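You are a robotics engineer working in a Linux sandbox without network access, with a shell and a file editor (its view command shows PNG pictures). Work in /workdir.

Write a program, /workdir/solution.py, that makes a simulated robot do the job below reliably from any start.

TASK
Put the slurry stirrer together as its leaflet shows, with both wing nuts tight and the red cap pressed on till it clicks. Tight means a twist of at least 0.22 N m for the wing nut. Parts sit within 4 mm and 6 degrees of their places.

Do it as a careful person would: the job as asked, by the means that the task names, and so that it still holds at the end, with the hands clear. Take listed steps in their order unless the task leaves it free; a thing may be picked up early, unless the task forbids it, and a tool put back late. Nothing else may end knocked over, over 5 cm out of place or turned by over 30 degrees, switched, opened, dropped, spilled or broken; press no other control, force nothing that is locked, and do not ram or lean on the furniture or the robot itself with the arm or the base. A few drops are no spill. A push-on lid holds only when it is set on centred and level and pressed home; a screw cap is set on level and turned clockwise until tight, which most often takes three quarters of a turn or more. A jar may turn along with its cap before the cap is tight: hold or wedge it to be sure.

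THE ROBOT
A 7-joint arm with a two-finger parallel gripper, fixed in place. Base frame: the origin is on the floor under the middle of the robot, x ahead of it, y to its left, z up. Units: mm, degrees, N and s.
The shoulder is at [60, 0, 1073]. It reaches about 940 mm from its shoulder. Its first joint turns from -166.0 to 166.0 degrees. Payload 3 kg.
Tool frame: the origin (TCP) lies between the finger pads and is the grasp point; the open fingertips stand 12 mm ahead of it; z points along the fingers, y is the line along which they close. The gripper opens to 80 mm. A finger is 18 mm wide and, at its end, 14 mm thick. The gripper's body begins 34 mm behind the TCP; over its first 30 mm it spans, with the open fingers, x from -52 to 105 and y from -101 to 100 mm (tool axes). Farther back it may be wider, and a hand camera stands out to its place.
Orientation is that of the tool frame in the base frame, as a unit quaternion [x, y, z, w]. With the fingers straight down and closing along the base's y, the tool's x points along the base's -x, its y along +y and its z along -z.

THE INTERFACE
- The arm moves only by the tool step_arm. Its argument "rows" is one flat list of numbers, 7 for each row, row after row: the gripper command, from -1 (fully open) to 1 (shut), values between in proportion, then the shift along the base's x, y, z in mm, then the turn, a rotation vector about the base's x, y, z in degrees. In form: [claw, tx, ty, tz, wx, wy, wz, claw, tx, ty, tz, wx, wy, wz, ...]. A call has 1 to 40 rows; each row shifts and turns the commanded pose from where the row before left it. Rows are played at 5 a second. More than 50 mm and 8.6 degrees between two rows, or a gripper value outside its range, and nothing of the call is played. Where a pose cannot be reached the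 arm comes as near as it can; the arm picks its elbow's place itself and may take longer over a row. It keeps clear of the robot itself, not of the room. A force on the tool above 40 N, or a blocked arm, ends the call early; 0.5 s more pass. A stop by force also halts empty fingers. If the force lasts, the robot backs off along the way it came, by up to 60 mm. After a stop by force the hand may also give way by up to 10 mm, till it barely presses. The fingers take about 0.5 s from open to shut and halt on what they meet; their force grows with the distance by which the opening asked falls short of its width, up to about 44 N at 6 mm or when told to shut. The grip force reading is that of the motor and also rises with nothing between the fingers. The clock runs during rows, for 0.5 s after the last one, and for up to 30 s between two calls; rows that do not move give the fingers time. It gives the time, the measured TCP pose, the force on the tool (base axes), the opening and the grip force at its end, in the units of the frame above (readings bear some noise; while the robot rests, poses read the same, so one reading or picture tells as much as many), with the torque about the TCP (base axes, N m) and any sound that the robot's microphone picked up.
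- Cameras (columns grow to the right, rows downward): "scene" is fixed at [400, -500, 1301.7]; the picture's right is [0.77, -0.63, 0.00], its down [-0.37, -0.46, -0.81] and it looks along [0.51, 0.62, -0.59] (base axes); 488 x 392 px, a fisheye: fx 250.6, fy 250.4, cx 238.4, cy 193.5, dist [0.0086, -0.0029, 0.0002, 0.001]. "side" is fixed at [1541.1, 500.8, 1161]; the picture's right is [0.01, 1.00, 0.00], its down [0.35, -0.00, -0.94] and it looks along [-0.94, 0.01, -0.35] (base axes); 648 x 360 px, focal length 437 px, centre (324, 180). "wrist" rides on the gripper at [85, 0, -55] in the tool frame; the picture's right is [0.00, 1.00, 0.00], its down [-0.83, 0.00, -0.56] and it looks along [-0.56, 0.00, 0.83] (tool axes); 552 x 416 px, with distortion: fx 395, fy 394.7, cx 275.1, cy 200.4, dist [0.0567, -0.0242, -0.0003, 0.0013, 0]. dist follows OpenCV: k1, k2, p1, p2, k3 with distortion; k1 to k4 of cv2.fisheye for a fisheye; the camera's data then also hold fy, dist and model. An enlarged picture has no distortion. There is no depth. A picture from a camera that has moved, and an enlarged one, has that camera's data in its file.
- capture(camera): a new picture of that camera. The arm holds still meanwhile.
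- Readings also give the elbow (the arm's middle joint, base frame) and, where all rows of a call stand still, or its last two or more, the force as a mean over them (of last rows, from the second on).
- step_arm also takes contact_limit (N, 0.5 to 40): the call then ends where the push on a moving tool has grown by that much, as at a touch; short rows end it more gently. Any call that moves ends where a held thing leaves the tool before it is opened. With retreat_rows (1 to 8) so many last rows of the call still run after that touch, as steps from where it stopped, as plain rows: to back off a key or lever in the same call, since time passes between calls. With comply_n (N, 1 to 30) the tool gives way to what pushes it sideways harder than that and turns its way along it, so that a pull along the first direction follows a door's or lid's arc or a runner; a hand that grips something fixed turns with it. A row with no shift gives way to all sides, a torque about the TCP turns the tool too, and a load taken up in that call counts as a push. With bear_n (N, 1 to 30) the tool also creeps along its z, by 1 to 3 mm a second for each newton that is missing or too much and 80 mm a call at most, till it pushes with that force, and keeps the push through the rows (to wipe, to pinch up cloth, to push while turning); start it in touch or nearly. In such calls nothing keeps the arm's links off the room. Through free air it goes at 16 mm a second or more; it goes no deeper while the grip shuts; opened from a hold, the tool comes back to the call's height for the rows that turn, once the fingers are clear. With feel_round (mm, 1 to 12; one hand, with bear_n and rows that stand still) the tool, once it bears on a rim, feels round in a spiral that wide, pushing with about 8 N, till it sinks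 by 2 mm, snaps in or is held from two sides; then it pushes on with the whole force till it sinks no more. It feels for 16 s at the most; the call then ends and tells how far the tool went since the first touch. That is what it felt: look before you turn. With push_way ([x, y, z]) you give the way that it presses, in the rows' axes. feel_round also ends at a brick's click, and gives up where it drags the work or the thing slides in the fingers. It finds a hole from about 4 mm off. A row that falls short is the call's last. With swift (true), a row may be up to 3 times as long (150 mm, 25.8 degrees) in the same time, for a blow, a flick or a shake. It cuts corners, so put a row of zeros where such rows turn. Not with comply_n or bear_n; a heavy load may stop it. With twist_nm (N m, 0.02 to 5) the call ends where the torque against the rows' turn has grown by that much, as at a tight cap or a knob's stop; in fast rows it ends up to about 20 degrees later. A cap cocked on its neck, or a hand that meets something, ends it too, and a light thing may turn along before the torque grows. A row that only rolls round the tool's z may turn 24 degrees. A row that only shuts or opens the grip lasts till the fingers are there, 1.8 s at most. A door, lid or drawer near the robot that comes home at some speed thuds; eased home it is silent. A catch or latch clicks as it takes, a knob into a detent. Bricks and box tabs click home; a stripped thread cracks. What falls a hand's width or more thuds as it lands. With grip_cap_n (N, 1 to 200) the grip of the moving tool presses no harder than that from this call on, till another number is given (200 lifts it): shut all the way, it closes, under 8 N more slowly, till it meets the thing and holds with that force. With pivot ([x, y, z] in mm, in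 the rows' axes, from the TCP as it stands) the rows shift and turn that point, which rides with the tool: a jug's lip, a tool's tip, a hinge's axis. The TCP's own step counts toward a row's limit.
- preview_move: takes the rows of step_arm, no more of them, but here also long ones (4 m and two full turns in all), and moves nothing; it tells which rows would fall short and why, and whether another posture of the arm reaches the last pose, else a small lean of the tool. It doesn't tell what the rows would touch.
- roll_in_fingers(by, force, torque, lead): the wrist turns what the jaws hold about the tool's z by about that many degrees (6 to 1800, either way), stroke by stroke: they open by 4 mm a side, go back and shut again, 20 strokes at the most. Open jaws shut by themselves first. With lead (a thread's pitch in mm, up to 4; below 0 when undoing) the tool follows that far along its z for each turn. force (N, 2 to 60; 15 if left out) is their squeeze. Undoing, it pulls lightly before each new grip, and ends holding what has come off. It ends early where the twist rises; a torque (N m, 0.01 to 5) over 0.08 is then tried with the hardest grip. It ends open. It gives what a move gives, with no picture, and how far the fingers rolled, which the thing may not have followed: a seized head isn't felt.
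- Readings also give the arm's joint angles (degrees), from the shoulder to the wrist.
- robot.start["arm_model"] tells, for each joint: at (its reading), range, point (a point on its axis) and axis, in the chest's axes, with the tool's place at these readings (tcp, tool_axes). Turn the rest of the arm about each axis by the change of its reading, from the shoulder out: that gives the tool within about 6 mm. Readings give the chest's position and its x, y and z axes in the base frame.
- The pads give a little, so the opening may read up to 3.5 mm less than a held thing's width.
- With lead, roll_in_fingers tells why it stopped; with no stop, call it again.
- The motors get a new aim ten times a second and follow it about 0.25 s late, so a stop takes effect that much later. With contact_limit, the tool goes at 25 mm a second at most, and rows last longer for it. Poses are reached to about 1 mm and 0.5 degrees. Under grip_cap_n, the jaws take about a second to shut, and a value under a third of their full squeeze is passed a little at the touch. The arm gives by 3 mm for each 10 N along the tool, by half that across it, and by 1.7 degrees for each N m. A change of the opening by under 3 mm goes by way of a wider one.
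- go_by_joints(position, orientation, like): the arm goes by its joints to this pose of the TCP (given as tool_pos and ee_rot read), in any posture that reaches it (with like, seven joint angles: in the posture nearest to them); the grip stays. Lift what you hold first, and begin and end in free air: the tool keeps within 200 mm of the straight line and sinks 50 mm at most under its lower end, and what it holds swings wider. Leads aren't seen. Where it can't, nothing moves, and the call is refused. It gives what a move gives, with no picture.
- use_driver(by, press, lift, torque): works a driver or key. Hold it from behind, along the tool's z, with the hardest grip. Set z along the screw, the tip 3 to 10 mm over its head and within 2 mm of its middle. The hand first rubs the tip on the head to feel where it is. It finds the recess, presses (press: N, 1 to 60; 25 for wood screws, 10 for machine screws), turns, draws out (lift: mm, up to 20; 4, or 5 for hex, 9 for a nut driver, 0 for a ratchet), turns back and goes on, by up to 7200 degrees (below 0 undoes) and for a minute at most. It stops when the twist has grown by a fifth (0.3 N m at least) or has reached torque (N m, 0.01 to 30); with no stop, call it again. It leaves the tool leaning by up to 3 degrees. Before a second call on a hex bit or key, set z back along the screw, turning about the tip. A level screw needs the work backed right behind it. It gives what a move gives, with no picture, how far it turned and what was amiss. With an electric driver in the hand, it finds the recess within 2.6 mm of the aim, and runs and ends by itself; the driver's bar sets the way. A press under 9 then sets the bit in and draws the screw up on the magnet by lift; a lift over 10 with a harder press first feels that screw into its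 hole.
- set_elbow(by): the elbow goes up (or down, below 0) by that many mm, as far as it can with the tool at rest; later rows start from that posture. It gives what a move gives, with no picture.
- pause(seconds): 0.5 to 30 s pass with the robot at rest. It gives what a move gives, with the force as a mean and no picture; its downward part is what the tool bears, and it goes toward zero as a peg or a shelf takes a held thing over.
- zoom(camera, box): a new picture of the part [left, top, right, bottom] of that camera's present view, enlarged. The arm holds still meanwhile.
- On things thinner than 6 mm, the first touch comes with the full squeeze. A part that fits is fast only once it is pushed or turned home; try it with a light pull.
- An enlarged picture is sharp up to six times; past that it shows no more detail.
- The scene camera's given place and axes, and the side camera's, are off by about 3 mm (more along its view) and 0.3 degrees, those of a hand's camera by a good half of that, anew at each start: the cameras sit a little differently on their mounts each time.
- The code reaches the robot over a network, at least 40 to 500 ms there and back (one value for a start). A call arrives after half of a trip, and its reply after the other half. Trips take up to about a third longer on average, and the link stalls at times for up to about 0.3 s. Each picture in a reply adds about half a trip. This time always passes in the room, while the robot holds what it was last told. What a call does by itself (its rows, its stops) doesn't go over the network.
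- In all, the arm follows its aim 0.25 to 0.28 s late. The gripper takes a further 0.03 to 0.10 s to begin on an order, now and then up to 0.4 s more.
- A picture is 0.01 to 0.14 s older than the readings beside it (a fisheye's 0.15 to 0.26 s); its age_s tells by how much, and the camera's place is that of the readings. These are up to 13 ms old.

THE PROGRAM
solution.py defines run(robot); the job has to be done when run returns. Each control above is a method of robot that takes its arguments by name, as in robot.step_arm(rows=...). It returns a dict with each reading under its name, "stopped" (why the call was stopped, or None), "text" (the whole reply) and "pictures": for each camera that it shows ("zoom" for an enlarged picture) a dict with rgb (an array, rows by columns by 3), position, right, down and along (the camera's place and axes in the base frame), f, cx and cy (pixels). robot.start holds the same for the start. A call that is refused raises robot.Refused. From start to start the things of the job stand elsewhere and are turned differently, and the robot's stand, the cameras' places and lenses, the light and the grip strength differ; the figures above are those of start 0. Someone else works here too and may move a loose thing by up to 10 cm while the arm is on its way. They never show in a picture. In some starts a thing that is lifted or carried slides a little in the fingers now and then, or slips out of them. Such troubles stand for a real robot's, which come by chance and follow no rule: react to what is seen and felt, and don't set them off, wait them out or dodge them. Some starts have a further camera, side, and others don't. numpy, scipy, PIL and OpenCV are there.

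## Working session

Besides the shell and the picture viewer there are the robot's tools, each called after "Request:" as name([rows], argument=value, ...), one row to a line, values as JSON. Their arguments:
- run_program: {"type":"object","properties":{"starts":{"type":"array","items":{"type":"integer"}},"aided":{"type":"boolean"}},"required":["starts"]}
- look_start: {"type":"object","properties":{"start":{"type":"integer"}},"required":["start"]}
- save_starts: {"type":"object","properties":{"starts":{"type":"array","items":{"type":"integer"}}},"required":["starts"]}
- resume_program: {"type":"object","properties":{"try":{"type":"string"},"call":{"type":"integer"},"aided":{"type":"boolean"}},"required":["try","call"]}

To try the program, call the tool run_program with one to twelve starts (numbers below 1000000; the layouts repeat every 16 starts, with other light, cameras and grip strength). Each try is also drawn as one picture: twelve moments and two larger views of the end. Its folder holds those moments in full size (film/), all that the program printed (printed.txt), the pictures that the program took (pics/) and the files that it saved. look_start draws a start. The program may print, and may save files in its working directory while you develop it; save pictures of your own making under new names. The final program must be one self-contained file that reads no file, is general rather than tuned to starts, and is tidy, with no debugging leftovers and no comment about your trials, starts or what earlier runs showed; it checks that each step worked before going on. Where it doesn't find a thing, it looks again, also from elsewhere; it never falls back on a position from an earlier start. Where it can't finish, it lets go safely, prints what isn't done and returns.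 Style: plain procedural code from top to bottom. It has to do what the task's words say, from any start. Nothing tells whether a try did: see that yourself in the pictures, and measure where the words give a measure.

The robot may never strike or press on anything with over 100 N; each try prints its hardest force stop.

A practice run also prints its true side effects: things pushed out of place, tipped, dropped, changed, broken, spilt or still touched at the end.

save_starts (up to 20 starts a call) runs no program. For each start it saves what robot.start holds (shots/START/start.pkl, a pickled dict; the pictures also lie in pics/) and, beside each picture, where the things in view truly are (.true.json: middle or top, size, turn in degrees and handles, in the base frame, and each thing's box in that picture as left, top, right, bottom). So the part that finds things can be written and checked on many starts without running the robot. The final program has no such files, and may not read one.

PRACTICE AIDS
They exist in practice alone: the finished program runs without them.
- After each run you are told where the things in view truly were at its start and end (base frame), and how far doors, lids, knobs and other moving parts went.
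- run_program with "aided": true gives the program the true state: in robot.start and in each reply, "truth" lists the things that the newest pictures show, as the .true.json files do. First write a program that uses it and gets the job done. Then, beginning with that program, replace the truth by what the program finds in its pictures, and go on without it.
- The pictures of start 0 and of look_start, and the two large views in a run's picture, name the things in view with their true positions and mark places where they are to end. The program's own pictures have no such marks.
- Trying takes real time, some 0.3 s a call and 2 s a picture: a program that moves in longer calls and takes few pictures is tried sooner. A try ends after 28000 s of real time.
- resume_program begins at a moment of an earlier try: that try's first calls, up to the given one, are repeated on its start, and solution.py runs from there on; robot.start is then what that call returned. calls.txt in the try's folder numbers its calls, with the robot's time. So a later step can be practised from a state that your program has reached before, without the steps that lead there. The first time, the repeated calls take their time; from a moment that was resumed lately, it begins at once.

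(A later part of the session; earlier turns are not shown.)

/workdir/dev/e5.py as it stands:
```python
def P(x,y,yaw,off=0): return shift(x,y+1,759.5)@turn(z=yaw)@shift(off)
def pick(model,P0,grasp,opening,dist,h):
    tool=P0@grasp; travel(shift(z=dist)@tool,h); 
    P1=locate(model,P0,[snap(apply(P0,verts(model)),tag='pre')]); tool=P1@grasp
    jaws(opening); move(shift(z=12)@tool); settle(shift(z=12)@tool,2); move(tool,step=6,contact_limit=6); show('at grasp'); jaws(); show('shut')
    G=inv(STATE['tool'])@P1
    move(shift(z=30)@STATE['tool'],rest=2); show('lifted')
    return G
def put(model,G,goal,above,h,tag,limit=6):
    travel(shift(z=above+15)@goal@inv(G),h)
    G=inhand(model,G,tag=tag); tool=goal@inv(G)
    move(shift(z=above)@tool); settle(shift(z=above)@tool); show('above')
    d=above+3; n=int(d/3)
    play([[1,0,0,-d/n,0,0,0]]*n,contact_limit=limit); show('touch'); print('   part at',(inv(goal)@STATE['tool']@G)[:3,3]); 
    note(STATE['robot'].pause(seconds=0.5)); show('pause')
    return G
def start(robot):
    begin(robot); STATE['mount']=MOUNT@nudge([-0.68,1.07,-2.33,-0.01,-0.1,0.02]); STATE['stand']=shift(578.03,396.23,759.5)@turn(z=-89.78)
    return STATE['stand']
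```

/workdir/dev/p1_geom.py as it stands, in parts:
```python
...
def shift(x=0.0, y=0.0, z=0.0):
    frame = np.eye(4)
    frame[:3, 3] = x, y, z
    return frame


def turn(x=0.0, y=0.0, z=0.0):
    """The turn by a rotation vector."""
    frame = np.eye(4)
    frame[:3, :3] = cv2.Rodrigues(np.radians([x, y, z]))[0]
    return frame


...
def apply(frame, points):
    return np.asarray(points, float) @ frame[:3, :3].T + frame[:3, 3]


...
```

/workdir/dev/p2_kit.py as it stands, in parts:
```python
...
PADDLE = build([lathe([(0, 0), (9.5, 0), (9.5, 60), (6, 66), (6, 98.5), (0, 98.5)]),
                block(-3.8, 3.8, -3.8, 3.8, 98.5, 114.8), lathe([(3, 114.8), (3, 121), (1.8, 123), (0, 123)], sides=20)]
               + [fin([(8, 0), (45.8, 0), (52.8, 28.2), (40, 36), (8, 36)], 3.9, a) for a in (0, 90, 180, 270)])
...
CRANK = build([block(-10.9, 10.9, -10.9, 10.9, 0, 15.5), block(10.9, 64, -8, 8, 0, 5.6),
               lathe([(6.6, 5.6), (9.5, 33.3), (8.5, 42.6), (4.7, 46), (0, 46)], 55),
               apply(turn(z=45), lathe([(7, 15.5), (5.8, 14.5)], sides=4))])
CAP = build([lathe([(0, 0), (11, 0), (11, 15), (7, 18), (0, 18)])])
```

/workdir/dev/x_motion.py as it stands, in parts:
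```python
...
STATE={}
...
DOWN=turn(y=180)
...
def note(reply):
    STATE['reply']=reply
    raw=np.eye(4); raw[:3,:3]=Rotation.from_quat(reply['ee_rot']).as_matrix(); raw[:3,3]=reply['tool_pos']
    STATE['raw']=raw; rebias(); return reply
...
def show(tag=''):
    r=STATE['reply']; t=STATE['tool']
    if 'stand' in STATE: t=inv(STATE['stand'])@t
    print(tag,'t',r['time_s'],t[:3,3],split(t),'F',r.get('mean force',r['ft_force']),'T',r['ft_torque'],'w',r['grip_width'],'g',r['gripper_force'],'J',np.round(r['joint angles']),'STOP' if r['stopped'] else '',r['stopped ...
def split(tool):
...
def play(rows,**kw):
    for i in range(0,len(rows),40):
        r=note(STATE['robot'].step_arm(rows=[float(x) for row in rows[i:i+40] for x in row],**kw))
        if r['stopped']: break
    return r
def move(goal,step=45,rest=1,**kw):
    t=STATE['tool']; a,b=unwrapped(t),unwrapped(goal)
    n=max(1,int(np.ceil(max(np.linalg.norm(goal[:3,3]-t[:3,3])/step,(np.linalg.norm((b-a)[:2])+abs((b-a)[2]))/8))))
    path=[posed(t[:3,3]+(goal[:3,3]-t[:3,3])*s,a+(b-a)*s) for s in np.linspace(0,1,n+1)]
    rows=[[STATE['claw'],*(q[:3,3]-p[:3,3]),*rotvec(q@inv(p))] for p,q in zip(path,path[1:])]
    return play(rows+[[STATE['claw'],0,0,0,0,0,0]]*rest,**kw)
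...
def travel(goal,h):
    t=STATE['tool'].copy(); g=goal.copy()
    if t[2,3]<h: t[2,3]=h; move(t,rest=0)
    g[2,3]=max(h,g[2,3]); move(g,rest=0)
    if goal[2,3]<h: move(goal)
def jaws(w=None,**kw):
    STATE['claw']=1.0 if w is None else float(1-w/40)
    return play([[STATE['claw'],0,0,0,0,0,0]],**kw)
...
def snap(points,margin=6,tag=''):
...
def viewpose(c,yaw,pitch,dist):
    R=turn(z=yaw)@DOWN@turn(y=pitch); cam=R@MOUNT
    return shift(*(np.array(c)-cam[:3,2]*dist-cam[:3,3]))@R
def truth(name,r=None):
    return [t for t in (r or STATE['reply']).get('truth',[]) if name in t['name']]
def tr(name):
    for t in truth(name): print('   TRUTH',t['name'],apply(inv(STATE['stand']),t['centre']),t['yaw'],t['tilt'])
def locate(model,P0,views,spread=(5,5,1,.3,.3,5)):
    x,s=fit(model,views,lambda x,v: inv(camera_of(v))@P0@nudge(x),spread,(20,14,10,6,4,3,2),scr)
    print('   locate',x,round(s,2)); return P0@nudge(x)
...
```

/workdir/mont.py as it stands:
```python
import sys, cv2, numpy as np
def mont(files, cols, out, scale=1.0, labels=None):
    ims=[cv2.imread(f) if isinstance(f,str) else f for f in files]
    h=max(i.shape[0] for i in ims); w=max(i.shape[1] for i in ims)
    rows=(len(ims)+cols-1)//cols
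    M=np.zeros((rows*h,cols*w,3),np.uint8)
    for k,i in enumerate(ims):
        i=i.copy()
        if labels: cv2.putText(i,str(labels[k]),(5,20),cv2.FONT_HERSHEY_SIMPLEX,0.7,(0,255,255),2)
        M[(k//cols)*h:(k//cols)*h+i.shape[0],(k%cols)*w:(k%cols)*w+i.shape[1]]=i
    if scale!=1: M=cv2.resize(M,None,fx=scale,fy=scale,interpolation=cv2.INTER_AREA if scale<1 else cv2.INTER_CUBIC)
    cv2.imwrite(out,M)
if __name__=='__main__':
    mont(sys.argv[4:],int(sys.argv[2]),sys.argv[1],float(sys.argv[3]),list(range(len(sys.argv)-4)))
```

```bash
cd /workdir; R=$(ls -d runs/* | tail -1); echo $R; head -22 $R/printed.txt | cut -c1-220; tail -1 $R/calls.txt;  cd $R/pics; python3 /workdir/mont.py /workdir/v/a.png 3 0.8 $(ls *zoom.png | tail -5)
```

```text
runs/008_start8
   locate [ 0.07  0.13 -0.13  0.3   0.09  0.24] 0.57
   err [-1.26  1.03 -1.26  0.03 -0.22 -0.01]
   err [-0.36 -0.47  0.34 -0.15  0.26 -0.01]
at grasp t 106.9 [-257.32 -168.39   18.92] [  -0.33    0.26 -176.05] F [0.5, 0.2, 0.3] T [-0.02, 0.01, 0.02] w 56.4 g 0.0 J [ 51.  58.  14.  74. -16.  50. -25.]   ['stops so far: 2, the hardest at 40 N']
shut t 108.4 [-257.32 -168.39   18.62] [  -0.33    0.26 -176.05] F [-0.04, 0.2, -0.02] T [-0.02, 0.0, 0.03] w 41.0 g 38.0 J [ 51.  58.  14.  74. -16.  50. -25.]   ['stops so far: 2, the hardest at 40 N']
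lifted t 109.6 [-258.22 -167.08   49.82] [  -0.33    0.26 -176.05] F [-0.05, -0.15, 0.1] T [0.01, 0.01, 0.0] w 41.0 g 38.4 J [ 51.  55.  15.  75. -15.  52. -25.]   ['stops so far: 2, the hardest at 40 N']
   inhand [ 0.46 -0.51 -0.38  0.34  0.34  0.16] 0.53
   err [ 1.1   0.07  0.63 -0.15 -0.05 -0.3 ]
   err [ 0.2  -0.53 -0.17 -0.1  -0.15  0.21]
   err [-0.1   0.37 -0.37  0.32  0.04  0.32]
above t 118.8 [-101.43   -0.12  145.26] [  0.26  -0.93 -40.23] F [-0.5, -0.3, -0.2] T [0.0, -0.02, 0.02] w 41.0 g 37.8 J [  18.   46.   36.   83.  -30.   61. -170.]   ['stops so far: 2, the hardest at 40 N']
touch t 120.3 [-101.63    0.78  136.86] [  0.26  -0.93 -40.23] F [-0.3, 0.7, 1.1] T [0.02, 0.02, 0.05] w 41.0 g 37.8 J [  18.   47.   35.   83.  -30.   60. -170.] STOP stopped in row 4: the force on the tool changed by a
   part at [-0.95 -0.44  3.97]
pause t 121.3 [-101.63    0.78  136.86] [  0.26  -0.93 -40.23] F [0.24, 0.5, 0.08] T [0.02, 0.01, 0.01] w 41.0 g 37.9 J [  18.   47.   35.   83.  -30.   60. -170.]   ['stops so far: 2, the hardest at 40 N']
turn t 122.7 [-101.63    1.1   137.15] [ -0.6   -0.81 -85.02] F [-1.4, -0.9, 3.9] T [-0.05, 0.02, -0.03] w 41.0 g 37.9 J [  23.   45.   28.   82.  -23.   59. -129.]   ['stops so far: 2, the hardest at 40 N']
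  nut [-101.55    1.29  118.77]
   TRUTH wing nut [-301.46 -179.87   12.5 ] -93.0 0
   TRUTH wing nut [-100.77    0.36  130.5 ] 95.0 0
turn t 123.9 [-101.83    1.2   136.75] [  -1.02   -0.25 -130.2 ] F [0.0, 1.5, 3.5] T [-0.1, 0.05, -0.08] w 41.0 g 38.0 J [ 28.  44.  21.  83. -16.  58. -88.]   ['stops so far: 2, the hardest at 40 N']
  nut [-101.61    1.28  118.37]
   TRUTH wing nut [-301.46 -179.87   12.5 ] -93.0 0
   TRUTH wing nut [-100.77    0.36  130.5 ] 50.0 0
120 131.3 s zoom
```

View /workdir/v/a.png

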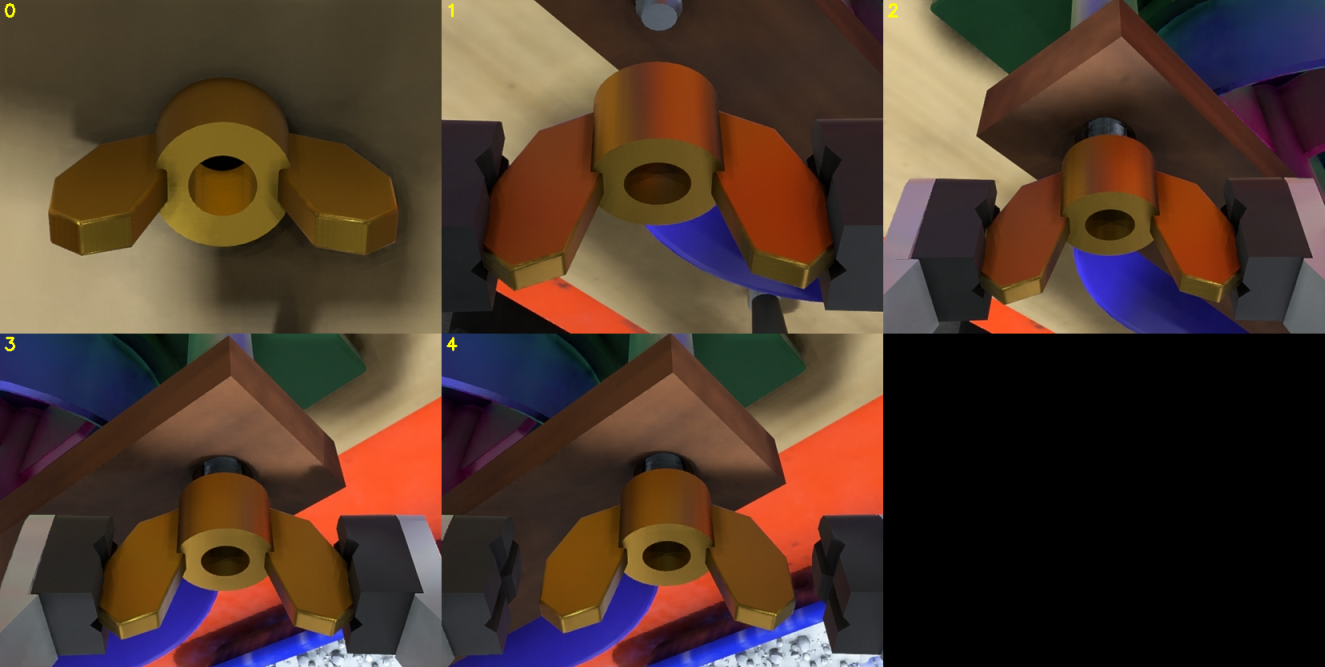

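```bash
cd /workdir; sed -i "s/'stops so far',//; s/not in ('time_s'/not in ('stops so far','time_s'/; s/,r\['stopped'\] or '',\[l/,(r['stopped'] or '')[:90],[l/; s/if l.split(':')\[0\] not in/if not l.startswith('stopped') and l.split(':')[0] not in/" dev/x_motion.py; cat > dev/e6.py <<'E'
def run(robot):
    S=start(robot); STATE['claw']=1-56/40
    snap(apply(S,[[-102,0,100],[-102,0,140]]),20,'released')
    c=STATE['claw']
    def nutz():
        t=truth('wing')[-1]; return t['centre'],t['yaw']
    for i in range(14):
        play([[c,0,0,0,0,0,22.5]]*8); jaws()
        r=play([[1,0,0,0,0,0,-22.5 if i<9 else -7.5]]*(8 if i<9 else 24),bear_n=3,twist_nm=0.15); show('turn%d'%i); print(nutz())
        if r['stopped']: break
        jaws(56)
    for i in range(14):
        note(robot.pause(seconds=0.5)); show('p')
        r=play([[1,0,0,0,0,0,-2]]*2); show('more'); print(nutz())
        if abs(r['ft_torque'][2])>0.45: break
    jaws(56); move(shift(z=60)@STATE['tool'])
    Pd=locate(PADDLE,S@shift(z=15),[snap(apply(S,[[0,0,110],[0,0,138]]),10,tag='shaft')],(2,2,2,.5,.5,3))
    G=pick(CRANK,P(455,257,-132,-27),shift(z=16)@DOWN@turn(z=0),36,70,940)
    G=put(CRANK,G,Pd@shift(z=98.5)@turn(z=180),28,960,'crank',5); jaws(40); show('open'); move(shift(z=50)@STATE['tool']); snap(apply(S,[[-70,0,110],[70,0,138]]),10,tag='crank on'); tr('crank')
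    G=pick(CAP,P(505,168,0),shift(z=16)@DOWN,36,70,940)
    G=put(CAP,G,Pd@shift(z=114.5)@turn(z=90),12,960,'cap',5)
    for i in range(12):
        r=play([[1,0,0,-1,0,0,0]]*1+[[1,0,0,0,0,0,0]]*2); show('press'); tr('cap')
        if r['ft_force'][2]>30 or r['stopped']: break
    jaws(40); move(shift(z=50)@STATE['tool']); snap(apply(S,[[-70,0,110],[70,0,138]]),10,tag='cap on'); tr('')
E
cat dev/p1_geom.py dev/p2_kit.py dev/p3_fit.py dev/x_motion.py dev/e5.py dev/e6.py > solution.py
```

```text
(no output)
```

Request:
resume_program(try="runs/008_start8", call=120, aided=true)

```text
start 8: the program ran to its end; ended at 299 s after 124 calls; force stops 0; side effects: none; picture: runs/009_start8/film.png
truly, at the start (base frame, mm): small stirrer bowl middle [583.0, 617.0, 795.0], turned -90.0 degrees; stirrer paddle middle [626.0, 180.0, 820.0], turned -26.0 degrees; bridge bar middle [412.0, 424.0, 766.0], turned 70.0 degrees; crank middle [455.0, 257.0, 782.0], turned -132.0 degrees; wing nut middle [397.0, 697.0, 772.0], turned -93.0 degrees; wing nut middle [408.0, 652.0, 772.0], turned 4.0 degrees; shaft cap middle [505.0, 168.0, 768.0], turned -97.0 degrees; stirrer leaflet middle [619.0, -176.0, 883.0], turned -72.0 degrees
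truly, at the end (base frame, mm): small stirrer bowl middle [595.0, 364.0, 807.0], turned -98.0 degrees; stirrer paddle middle [595.0, 364.0, 836.0], turned -98.0 degrees; bridge bar middle [597.0, 364.0, 863.0], turned 82.0 degrees; crank middle [455.0, 257.0, 782.0], turned -132.0 degrees; wing nut middle [397.0, 697.0, 772.0], turned -94.0 degrees; wing nut middle [613.0, 466.0, 885.0], turned -132.0 degrees; shaft cap middle [567.0, 391.0, 784.0], turned -77.0 degrees; stirrer stand middle [598.0, 365.0, 819.0], turned -98.0 degrees; plywood work board middle [528.0, 395.0, 754.0], turned -90.0 degrees; shallow starch tray middle [969.0, 415.0, 767.0], turned 85.0 degrees; pink serving spoon middle [843.0, 654.0, 757.0], turned 10.0 degrees
23  -0.03 131.5 ] -97.0 0
press t 287.2 [ -0.42   0.53 137.62] [ 0.12  0.1  89.85] F [-0.09, 0.36, -0.13] T [0.01, 0.0, -0.02] w 20.9 g 38.2 J [ 22.  31.  16. 104. -12.  47.  44.]   []
   TRUTH shaft cap [  0.23  -0.03 130.5 ] -97.0 0
press t 288.4 [ -0.42   0.53 136.72] [ 0.12  0.1  89.85] F [0.0, 0.39, -0.16] T [0.0, 0.03, 0.0] w 20.9 g 38.3 J [ 22.  31.  16. 104. -12.  47.  45.]   []
   TRUTH shaft cap [  0.23  -0.03 129.5 ] -97.0 0
press t 289.8 [ -1.42   0.53 135.62] [ 0.12  0.1  89.85] F [-0.15, 0.17, -0.2] T [0.02, -0.02, -0.02] w 20.9 g 37.9 J [ 23.  31.  16. 104. -12.  47.  45.]   []
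   TRUTH shaft cap [  0.23  -0.03 128.5 ] -97.0 0
press t 291.1 [ -0.32   0.43 134.52] [ 0.12  0.1  89.85] F [-0.17, -0.22, 0.0] T [0.0, 0.03, 0.02] w 20.9 g 37.3 J [ 22.  31.  16. 104. -12.  47.  45.]   []
   TRUTH shaft cap [  1.23  -0.03 127.5 ] -97.0 0
press t 292.2 [ -0.22   0.63 133.62] [ 0.12  0.1  89.85] F [-0.07, 0.1, 0.02] T [0.05, -0.03, -0.02] w 20.9 g 38.0 J [ 22.  31.  16. 104. -12.  47.  45.]   []
   TRUTH shaft cap [  1.23  -0.03 126.5 ] -97.0 0
press t 293.4 [ -1.12   0.53 132.52] [ 0.12  0.1  89.85] F [-0.01, -0.05, -0.46] T [0.0, -0.03, -0.01] w 20.9 g 38.1 J [ 23.  31.  16. 104. -12.  47.  45.]   []
   TRUTH shaft cap [  0.23  -0.03 125.5 ] -97.0 0
press t 294.6 [ -1.22   0.33 131.52] [ 0.12  0.1  89.85] F [-0.06, 0.08, -0.02] T [0.01, -0.01, -0.02] w 20.9 g 37.9 J [ 23.  31.  16. 104. -12.  47.  45.]   []
   TRUTH shaft cap [  0.23  -0.03 124.5 ] -97.0 0
press t 295.8 [ -1.22   0.43 130.62] [ 0.12  0.1  89.85] F [0.11, -0.06, -0.14] T [0.02, 0.04, 0.02] w 20.9 g 37.9 J [ 23.  31.  16. 104. -12.  47.  45.]   []
   TRUTH shaft cap [  0.23  -0.03 123.5 ] -97.0 0
press t 297.0 [ -1.12   0.43 129.62] [ 0.12  0.1  89.85] F [0.01, -0.21, 0.01] T [-0.03, -0.02, -0.01] w 20.9 g 37.8 J [ 23.  32.  16. 104. -12.  46.  45.]   []
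   TRUTH shaft cap [  0.23  -0.03 122.5 ] -97.0 0
   TRUTH small stirrer bowl [32.29 16.85 47.5 ] -98.0 0
   TRUTH stirrer paddle [32.29 16.85 76.5 ] -98.0 0
   TRUTH bridge bar [ 32.3   18.85 103.5 ] 82.0 0
   TRUTH crank [ 138.76 -123.56   22.5 ] -132.0 0
   TRUTH wing nut [-301.46 -179.87   12.5 ] -94.0 0
   TRUTH wing nut [-69.64  35.24 125.5 ] -132.0 0
   TRUTH shaft cap [  5.19 -11.05  24.5 ] -77.0 180
   TRUTH stirrer stand [31.31 19.85 59.5 ] -98.0 0
   TRUTH plywood work board [  1.04 -50.03  -5.5 ] -90.0 0
   TRUTH shallow starch tray [-17.27 391.04   7.5 ] 85.0 0
   TRUTH pink serving spoon [-256.75  265.96   -2.5 ] 10.0 1
```

```bash
cd /workdir; R=$(ls -d runs/* | tail -1); echo $R; grep -v "  err" $R/printed.txt | sed 's/J \[[^]]*\]//' | cut -c1-230; tail -1 $R/calls.txt;  cd $R/pics; python3 /workdir/mont.py /workdir/v/a.png 4 0.7 $(ls *zoom.png | tail -7)
```

```text
runs/009_start8
turn0 t 138.0 [-102.1     0.62  135.86] [ 0.99  0.41 49.63] F [0.7, 3.1, 2.3] T [-0.06, -0.01, -0.01] w 41.1 g 37.7    []
([578.0, 497.0, 889.0], 50.0)
turn1 t 145.6 [-101.9     0.62  134.06] [ 0.84  0.34 49.63] F [-3.4, 1.1, 2.6] T [-0.05, 0.0, 0.0] w 41.2 g 38.3    []
([578.0, 497.0, 888.0], -131.0)
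turn2 t 152.9 [-102.2     0.82  131.86] [ 1.03  0.52 49.52] F [-3.1, 0.9, 2.8] T [-0.06, -0.02, 0.01] w 41.5 g 38.2    []
([579.0, 497.0, 888.0], 49.0)
turn3 t 160.4 [-102.3     0.72  130.36] [ 0.8   0.24 49.63] F [-3.0, 1.6, 2.5] T [-0.04, 0.06, -0.05] w 41.1 g 37.7    []
([579.0, 497.0, 887.0], -131.0)
turn4 t 168.3 [-101.8     1.32  128.36] [ 0.99  0.41 49.78] F [-0.6, 0.5, 2.4] T [0.02, -0.01, 0.01] w 40.8 g 37.3    []
([579.0, 497.0, 886.0], 48.0)
turn5 t 175.8 [-101.9     1.12  126.06] [ 1.17  0.59 49.88] F [0.4, 1.1, 2.3] T [0.0, -0.04, 0.02] w 41.4 g 38.0    []
([579.0, 497.0, 886.0], -132.0)
turn6 t 183.2 [-102.2     1.22  124.36] [ 1.13  0.48 49.88] F [-1.1, 2.0, 1.9] T [-0.05, 0.02, -0.02] w 41.3 g 38.0    []
([579.0, 497.0, 885.0], 48.0)
turn7 t 191.2 [-102.1     1.32  123.36] [ 1.12  0.12 49.63] F [-0.6, -1.1, 4.1] T [-0.07, 0.02, 0.02] w 41.1 g 37.7    []
([579.0, 497.0, 884.0], -132.0)
turn8 t 197.8 [-108.      1.04  122.76] [  -0.65    1.05 -170.99] F [-1.0, 0.5, 0.4] T [-0.04, 0.0, -0.02] w 0.0 g 26.6  STOP stopped in row 3: the torque grew by the amount asked; the commanded pose is now the measu []
([592.0, 485.0, 884.0], -136.0)
p t 198.8 [-107.9     1.24  122.86] [  -0.57    1.14 -171.23] F [0.13, 0.16, -0.16] T [0.01, 0.02, 0.04] w 0.0 g 26.8    []
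more t 199.8 [-107.9     1.14  122.96] [  -0.54    1.16 -175.05] F [-0.4, -0.6, 0.7] T [0.0, 0.03, -0.01] w 0.0 g 27.1    []
([592.0, 485.0, 884.0], -136.0)
p t 200.9 [-107.9     1.24  123.06] [  -0.54    1.16 -174.97] F [0.18, -0.29, -0.14] T [-0.02, 0.02, 0.01] w 0.0 g 26.9    []
more t 201.9 [-107.5     1.54  122.96] [  -0.41    1.1  -179.1 ] F [-0.1, -0.5, 0.3] T [0.02, -0.01, -0.02] w 0.0 g 27.0    []
([592.0, 485.0, 884.0], -136.0)
p t 203.0 [-107.7     1.34  122.96] [  -0.41    1.26 -179.1 ] F [0.22, -0.17, 0.18] T [0.05, 0.01, -0.02] w 0.0 g 26.6    []
more t 204.0 [-108.2     1.14  124.16] [ -0.37   1.27 176.85] F [-0.3, 1.1, 0.7] T [0.01, -0.02, -0.04] w 0.0 g 26.9    []
([592.0, 485.0, 884.0], -136.0)
p t 205.1 [-107.9     1.44  123.96] [ -0.37   1.27 177.01] F [-0.11, -0.17, 0.12] T [0.0, -0.02, -0.01] w 0.0 g 27.1    []
more t 206.1 [-108.2     1.24  122.96] [ -0.24   1.36 172.95] F [2.2, 2.5, 0.2] T [0.01, -0.01, 0.06] w 0.0 g 26.9    []
([592.0, 485.0, 884.0], -136.0)
p t 207.1 [-108.1     1.24  122.96] [ -0.24   1.36 172.95] F [0.47, 2.59, -0.53] T [0.0, -0.03, 0.01] w 0.0 g 26.3    []
more t 208.1 [-108.6     1.04  122.96] [ -0.11   1.44 168.89] F [0.9, 2.5, 0.7] T [0.01, -0.02, 0.04] w 0.0 g 27.2    []
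([592.0, 485.0, 884.0], -136.0)
p t 209.2 [-108.5     0.74  122.96] [ -0.11   1.44 168.89] F [0.92, 2.07, 0.45] T [0.01, -0.02, 0.03] w 0.0 g 27.0    []
more t 210.2 [-108.7     0.84  123.06] [ -0.13   1.53 164.97] F [1.3, 3.8, -0.8] T [0.02, -0.04, 0.08] w 0.0 g 26.3    []
([592.0, 485.0, 884.0], -136.0)
p t 211.3 [-108.7     0.84  123.06] [ -0.13   1.53 164.97] F [1.21, 2.89, -0.06] T [0.0, 0.01, 0.04] w 0.0 g 27.3    []
more t 212.3 [-108.8     0.65  123.26] [ -0.01   1.44 161.12] F [2.1, 5.2, -1.0] T [0.01, -0.01, 0.06] w 0.0 g 26.8    []
([592.0, 485.0, 885.0], -135.0)
p t 213.4 [-108.8     0.65  123.26] [ -0.01   1.44 161.12] F [1.21, 5.18, -0.37] T [0.02, -0.01, 0.03] w 0.0 g 26.6    []
more t 214.4 [-109.2     0.85  123.26] [  0.06   1.6  157.33] F [0.6, 3.8, 0.9] T [0.02, -0.02, 0.04] w 0.0 g 27.0    []
([592.0, 485.0, 885.0], -134.0)
p t 215.4 [-109.2     0.85  123.26] [  0.06   1.6  157.33] F [1.23, 3.67, 0.14] T [0.02, 0.01, 0.04] w 0.0 g 26.6    []
more t 216.4 [-109.2     0.75  123.26] [  0.21   1.24 152.69] F [1.1, 3.9, 0.9] T [0.0, 0.01, 0.05] w 0.0 g 26.6    []
([592.0, 485.0, 885.0], -129.0)
p t 217.5 [-109.1     0.75  123.26] [  0.11   1.19 152.69] F [0.99, 3.65, 0.3] T [0.03, 0.01, 0.06] w 0.0 g 26.9    []
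more t 218.5 [-109.1     0.75  123.16] [  0.09   1.28 149.  ] F [-2.2, 2.9, 1.4] T [-0.04, 0.01, 0.04] w 0.0 g 26.7    []
([592.0, 485.0, 885.0], -129.0)
p t 219.6 [-109.1     0.75  123.16] [  0.09   1.28 149.  ] F [-1.69, 1.91, 0.7] T [-0.04, 0.02, 0.0] w 0.0 g 26.5    []
more t 220.6 [-109.      1.15  123.16] [  0.23   1.33 145.04] F [1.2, 4.6, -0.3] T [0.01, 0.0, 0.04] w 0.0 g 26.6    []
([592.0, 485.0, 885.0], -126.0)
p t 221.7 [-108.9     1.05  123.16] [  0.29   1.23 145.04] F [0.87, 3.64, 0.15] T [0.02, 0.02, 0.05] w 0.0 g 27.1    []
more t 222.7 [-108.      0.84  123.26] [  0.38   1.11 140.84] F [0.4, 1.3, 0.1] T [-0.02, -0.06, 0.0] w 0.0 g 26.5    []
([592.0, 485.0, 885.0], -127.0)
p t 223.8 [-108.      0.84  123.26] [  0.38   1.11 140.84] F [-1.34, 1.21, 0.36] T [-0.03, -0.03, -0.01] w 0.0 g 26.9    []
more t 224.8 [-108.1     0.44  122.76] [  0.63   1.19 136.79] F [-0.4, 1.8, 1.8] T [0.01, -0.06, 0.03] w 0.0 g 27.2    []
([592.0, 484.0, 885.0], -127.0)
p t 225.8 [-108.1     0.44  122.76] [  0.63   1.19 136.79] F [-1.4, 1.99, 1.04] T [-0.04, -0.04, 0.01] w 0.0 g 26.6    []
more t 226.8 [-107.8     1.04  123.06] [  0.64   0.91 132.94] F [-1.9, 2.7, 0.2] T [-0.03, 0.01, 0.03] w 0.0 g 26.8    []
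([592.0, 484.0, 885.0], -129.0)
   locate [-0.23  0.29  0.1  -0.01 -0.   -0.41] 0.08
   locate [ 0.1   0.71  0.37 -0.14  0.02  0.39] 0.63
at grasp t 241.3 [ 118.56 -104.71   28.2 ] [  0.46   0.57 -42.07] F [1.2, 0.5, 1.8] T [0.17, -0.06, -0.13] w 36.1 g 0.0  STOP stopped in row 2: the force on the tool changed by as much as was asked; the commanded pos []
shut t 242.3 [ 118.96 -104.92   28.5 ] [  0.15   0.43 -41.76] F [1.79, 0.19, 2.98] T [0.22, -0.03, -0.18] w 0.0 g 28.8    []
lifted t 243.5 [ 118.65 -106.31   57.2 ] [  0.08   0.03 -41.55] F [-0.17, -0.16, 0.44] T [-0.04, 0.0, 0.01] w 0.0 g 28.3    []
   inhand [-0.03 -0.    0.02  0.01 -0.07  0.  ] 0.01
above t 254.4 [ -0.62   0.84 168.77] [ -0.01  -0.56 179.38] F [-0.1, 0.9, 0.0] T [0.0, 0.0, 0.02] w 0.0 g 28.9    []
touch t 257.1 [ -0.93  -0.26 137.77] [ -0.01  -0.56 179.38] F [-0.8, 0.3, 0.2] T [0.01, 0.02, 0.04] w 0.0 g 29.0    []
   part at [ 0.23  0.18 -3.98]
pause t 258.1 [ -0.83  -0.06 138.07] [ -0.01  -0.56 179.38] F [-0.33, 0.01, -0.08] T [-0.01, 0.02, 0.02] w 0.0 g 29.3    []
open t 259.1 [ -0.83  -0.06 138.07] [ -0.01  -0.56 179.38] F [-0.53, -0.07, 0.1] T [-0.04, 0.03, 0.0] w 40.3 g 0.1    []
   TRUTH crank [ 138.76 -123.56   22.5 ] -132.0 0
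   locate [ 0.53 -0.31 -0.16 -0.04  0.01  0.21] 0.55
at grasp t 269.9 [227.37 -73.72  15.62] [-0.12 -0.32 89.89] F [-0.4, 0.1, -0.2] T [-0.02, 0.02, -0.05] w 36.0 g 0.0    []
shut t 270.8 [227.47 -73.72  15.82] [-0.24  0.25 89.89] F [0.08, -0.08, 0.24] T [-0.03, 0.02, -0.01] w 20.9 g 38.0    []
lifted t 272.0 [226.27 -74.62  45.62] [-0.24  0.25 89.89] F [-0.37, -0.3, 0.15] T [0.02, 0.02, -0.04] w 20.9 g 38.2    []
   inhand [ 0.21 -0.22 -0.4  -0.08  0.22  0.1 ] 0.64
above t 279.7 [ -0.32   0.33 157.32] [ 0.12  0.1  89.85] F [-0.2, -0.7, 0.4] T [0.05, 0.06, 0.01] w 20.9 g 38.1    []
touch t 281.3 [ -0.22   0.53 141.62] [ 0.12  0.1  89.85] F [0.6, -0.2, -0.6] T [-0.03, 0.0, -0.03] w 20.9 g 38.4    []
   part at [ 0.4  -0.05 -3.55]
pause t 282.4 [ -0.32   0.63 141.92] [ 0.12  0.1  89.85] F [0.02, -0.01, -0.48] T [0.01, 0.0, 0.0] w 20.9 g 37.8    []
press t 283.6 [ -0.12   0.63 140.72] [ 0.12  0.1  89.85] F [0.01, -0.17, 0.08] T [0.0, -0.01, -0.03] w 20.9 g 37.6    []
   TRUTH shaft cap [  0.23  -0.03 133.5 ] -97.0 0
press t 284.8 [ -0.32   0.63 139.62] [ 0.12  0.1  89.85] F [0.04, 0.03, 0.22] T [0.03, 0.03, 0.0] w 20.9 g 38.2    []
   TRUTH shaft cap [  0.23  -0.03 132.5 ] -97.0 0
press t 286.0 [ -0.32   0.63 138.72] [ 0.12  0.1  89.85] F [-0.13, 0.06, 0.03] T [0.0, -0.03, -0.01] w 20.9 g 38.4    []
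   TRUTH shaft cap [  0.23  -0.03 131.5 ] -97.0 0
press t 287.2 [ -0.42   0.53 137.62] [ 0.12  0.1  89.85] F [-0.09, 0.36, -0.13] T [0.01, 0.0, -0.02] w 20.9 g 38.2    []
   TRUTH shaft cap [  0.23  -0.03 130.5 ] -97.0 0
press t 288.4 [ -0.42   0.53 136.72] [ 0.12  0.1  89.85] F [0.0, 0.39, -0.16] T [0.0, 0.03, 0.0] w 20.9 g 38.3    []
   TRUTH shaft cap [  0.23  -0.03 129.5 ] -97.0 0
press t 289.8 [ -1.42   0.53 135.62] [ 0.12  0.1  89.85] F [-0.15, 0.17, -0.2] T [0.02, -0.02, -0.02] w 20.9 g 37.9    []
   TRUTH shaft cap [  0.23  -0.03 128.5 ] -97.0 0
press t 291.1 [ -0.32   0.43 134.52] [ 0.12  0.1  89.85] F [-0.17, -0.22, 0.0] T [0.0, 0.03, 0.02] w 20.9 g 37.3    []
   TRUTH shaft cap [  1.23  -0.03 127.5 ] -97.0 0
press t 292.2 [ -0.22   0.63 133.62] [ 0.12  0.1  89.85] F [-0.07, 0.1, 0.02] T [0.05, -0.03, -0.02] w 20.9 g 38.0    []
   TRUTH shaft cap [  1.23  -0.03 126.5 ] -97.0 0
press t 293.4 [ -1.12   0.53 132.52] [ 0.12  0.1  89.85] F [-0.01, -0.05, -0.46] T [0.0, -0.03, -0.01] w 20.9 g 38.1    []
   TRUTH shaft cap [  0.23  -0.03 125.5 ] -97.0 0
press t 294.6 [ -1.22   0.33 131.52] [ 0.12  0.1  89.85] F [-0.06, 0.08, -0.02] T [0.01, -0.01, -0.02] w 20.9 g 37.9    []
   TRUTH shaft cap [  0.23  -0.03 124.5 ] -97.0 0
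press t 295.8 [ -1.22   0.43 130.62] [ 0.12  0.1  89.85] F [0.11, -0.06, -0.14] T [0.02, 0.04, 0.02] w 20.9 g 37.9    []
   TRUTH shaft cap [  0.23  -0.03 123.5 ] -97.0 0
press t 297.0 [ -1.12   0.43 129.62] [ 0.12  0.1  89.85] F [0.01, -0.21, 0.01] T [-0.03, -0.02, -0.01] w 20.9 g 37.8    []
   TRUTH shaft cap [  0.23  -0.03 122.5 ] -97.0 0
   TRUTH small stirrer bowl [32.29 16.85 47.5 ] -98.0 0
   TRUTH stirrer paddle [32.29 16.85 76.5 ] -98.0 0
   TRUTH bridge bar [ 32.3   18.85 103.5 ] 82.0 0
   TRUTH crank [ 138.76 -123.56   22.5 ] -132.0 0
   TRUTH wing nut [-301.46 -179.87   12.5 ] -94.0 0
   TRUTH wing nut [-69.64  35.24 125.5 ] -132.0 0
   TRUTH shaft cap [  5.19 -11.05  24.5 ] -77.0 180
   TRUTH stirrer stand [31.31 19.85 59.5 ] -98.0 0
   TRUTH plywood work board [  1.04 -50.03  -5.5 ] -90.0 0
   TRUTH shallow starch tray [-17.27 391.04   7.5 ] 85.0 0
   TRUTH pink serving spoon [-256.75  265.96   -2.5 ] 10.0 1
244 299.1 s zoom
```

View /workdir/v/a.png

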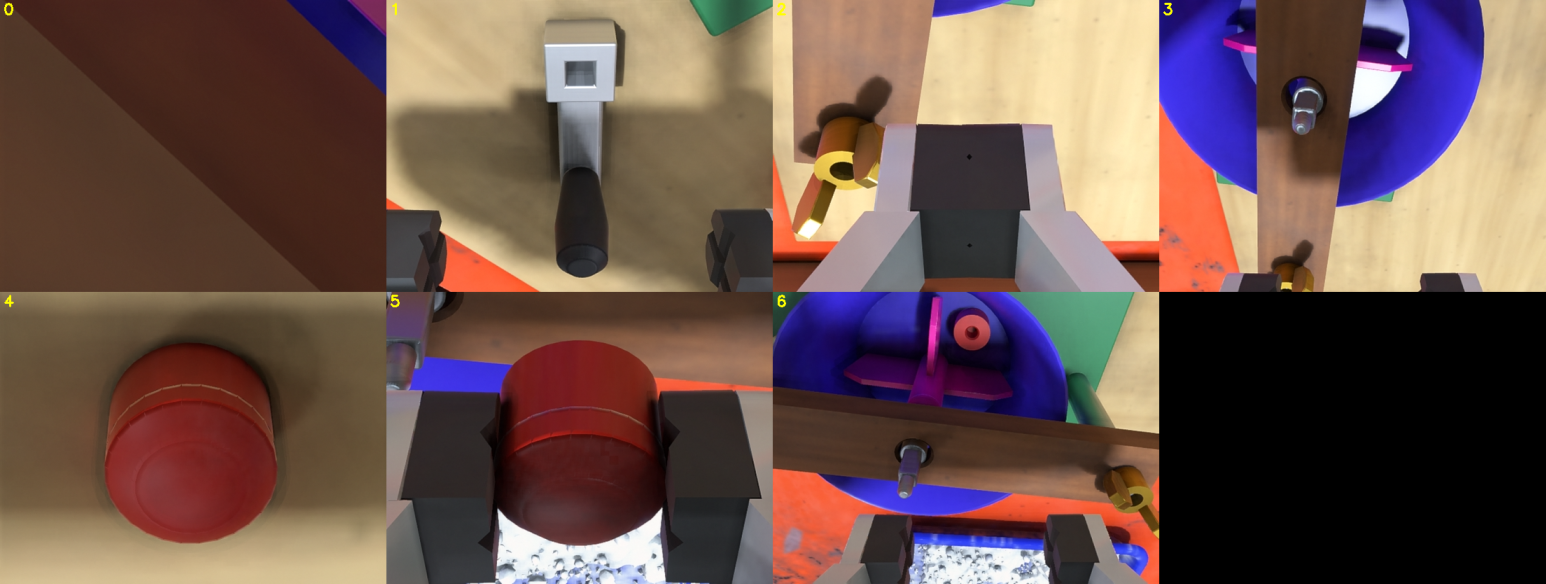

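```bash
cd /workdir
cat >> dev/x_motion.py <<'E'
def print(*a):
    with open('out.txt','a') as f: f.write(' '.join(str(x) for x in a)+'\n')
E
cat > dev/e6.py <<'E'
def run(robot):
    S=start(robot); STATE['claw']=1-56/40
    snap(apply(S,[[-102,0,100],[-102,0,140]]),20,'released')
    c=STATE['claw']
    def nutz():
        t=truth('wing')[-1]; return t['centre'],t['yaw']
    for i in range(14):
        play([[c,0,0,0,0,0,22.5]]*8); jaws()
        n=8 if i<8 else 24
        r=play([[1,0,0,-0.625/n,0,0,-180/n]]*n,twist_nm=0.12); show('turn%d'%i); print(nutz())
        if r['stopped']: break
        jaws(56)
    play([[1,0,0,-2,0,0,0]]); show('push')
    for i in range(12):
        r=play([[1,0,0,0,0,0,-2]]*2+[[1,0,0,0,0,0,0]]*2); show('more'); print(nutz(),truth('stand')[0]['yaw'])
        if abs(r['ft_torque'][2])>0.5: break
    jaws(56); move(shift(z=60)@STATE['tool'])
    travel(viewpose(apply(S,[0,0,120]),20,0,170),940)
    Pd=locate(PADDLE,S@shift(z=15),[snap(apply(S,[[0,0,110],[0,0,138]]),10,tag='shaft')],(4,4,1,.5,.5,5))
    G=pick(CRANK,P(455,257,-132,-27),shift(z=16)@turn(z=0)@DOWN@turn(y=-12),30,70,940)
E
cat dev/p1_geom.py dev/p2_kit.py dev/p3_fit.py dev/x_motion.py dev/e5.py dev/e6.py > solution.py; python3 - <<'E'
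import numpy as np
# crank block in stand frame, and hand ends for a few grasps
print((396-277.5),(473-578))
E
```

```text
118.5 -105
```

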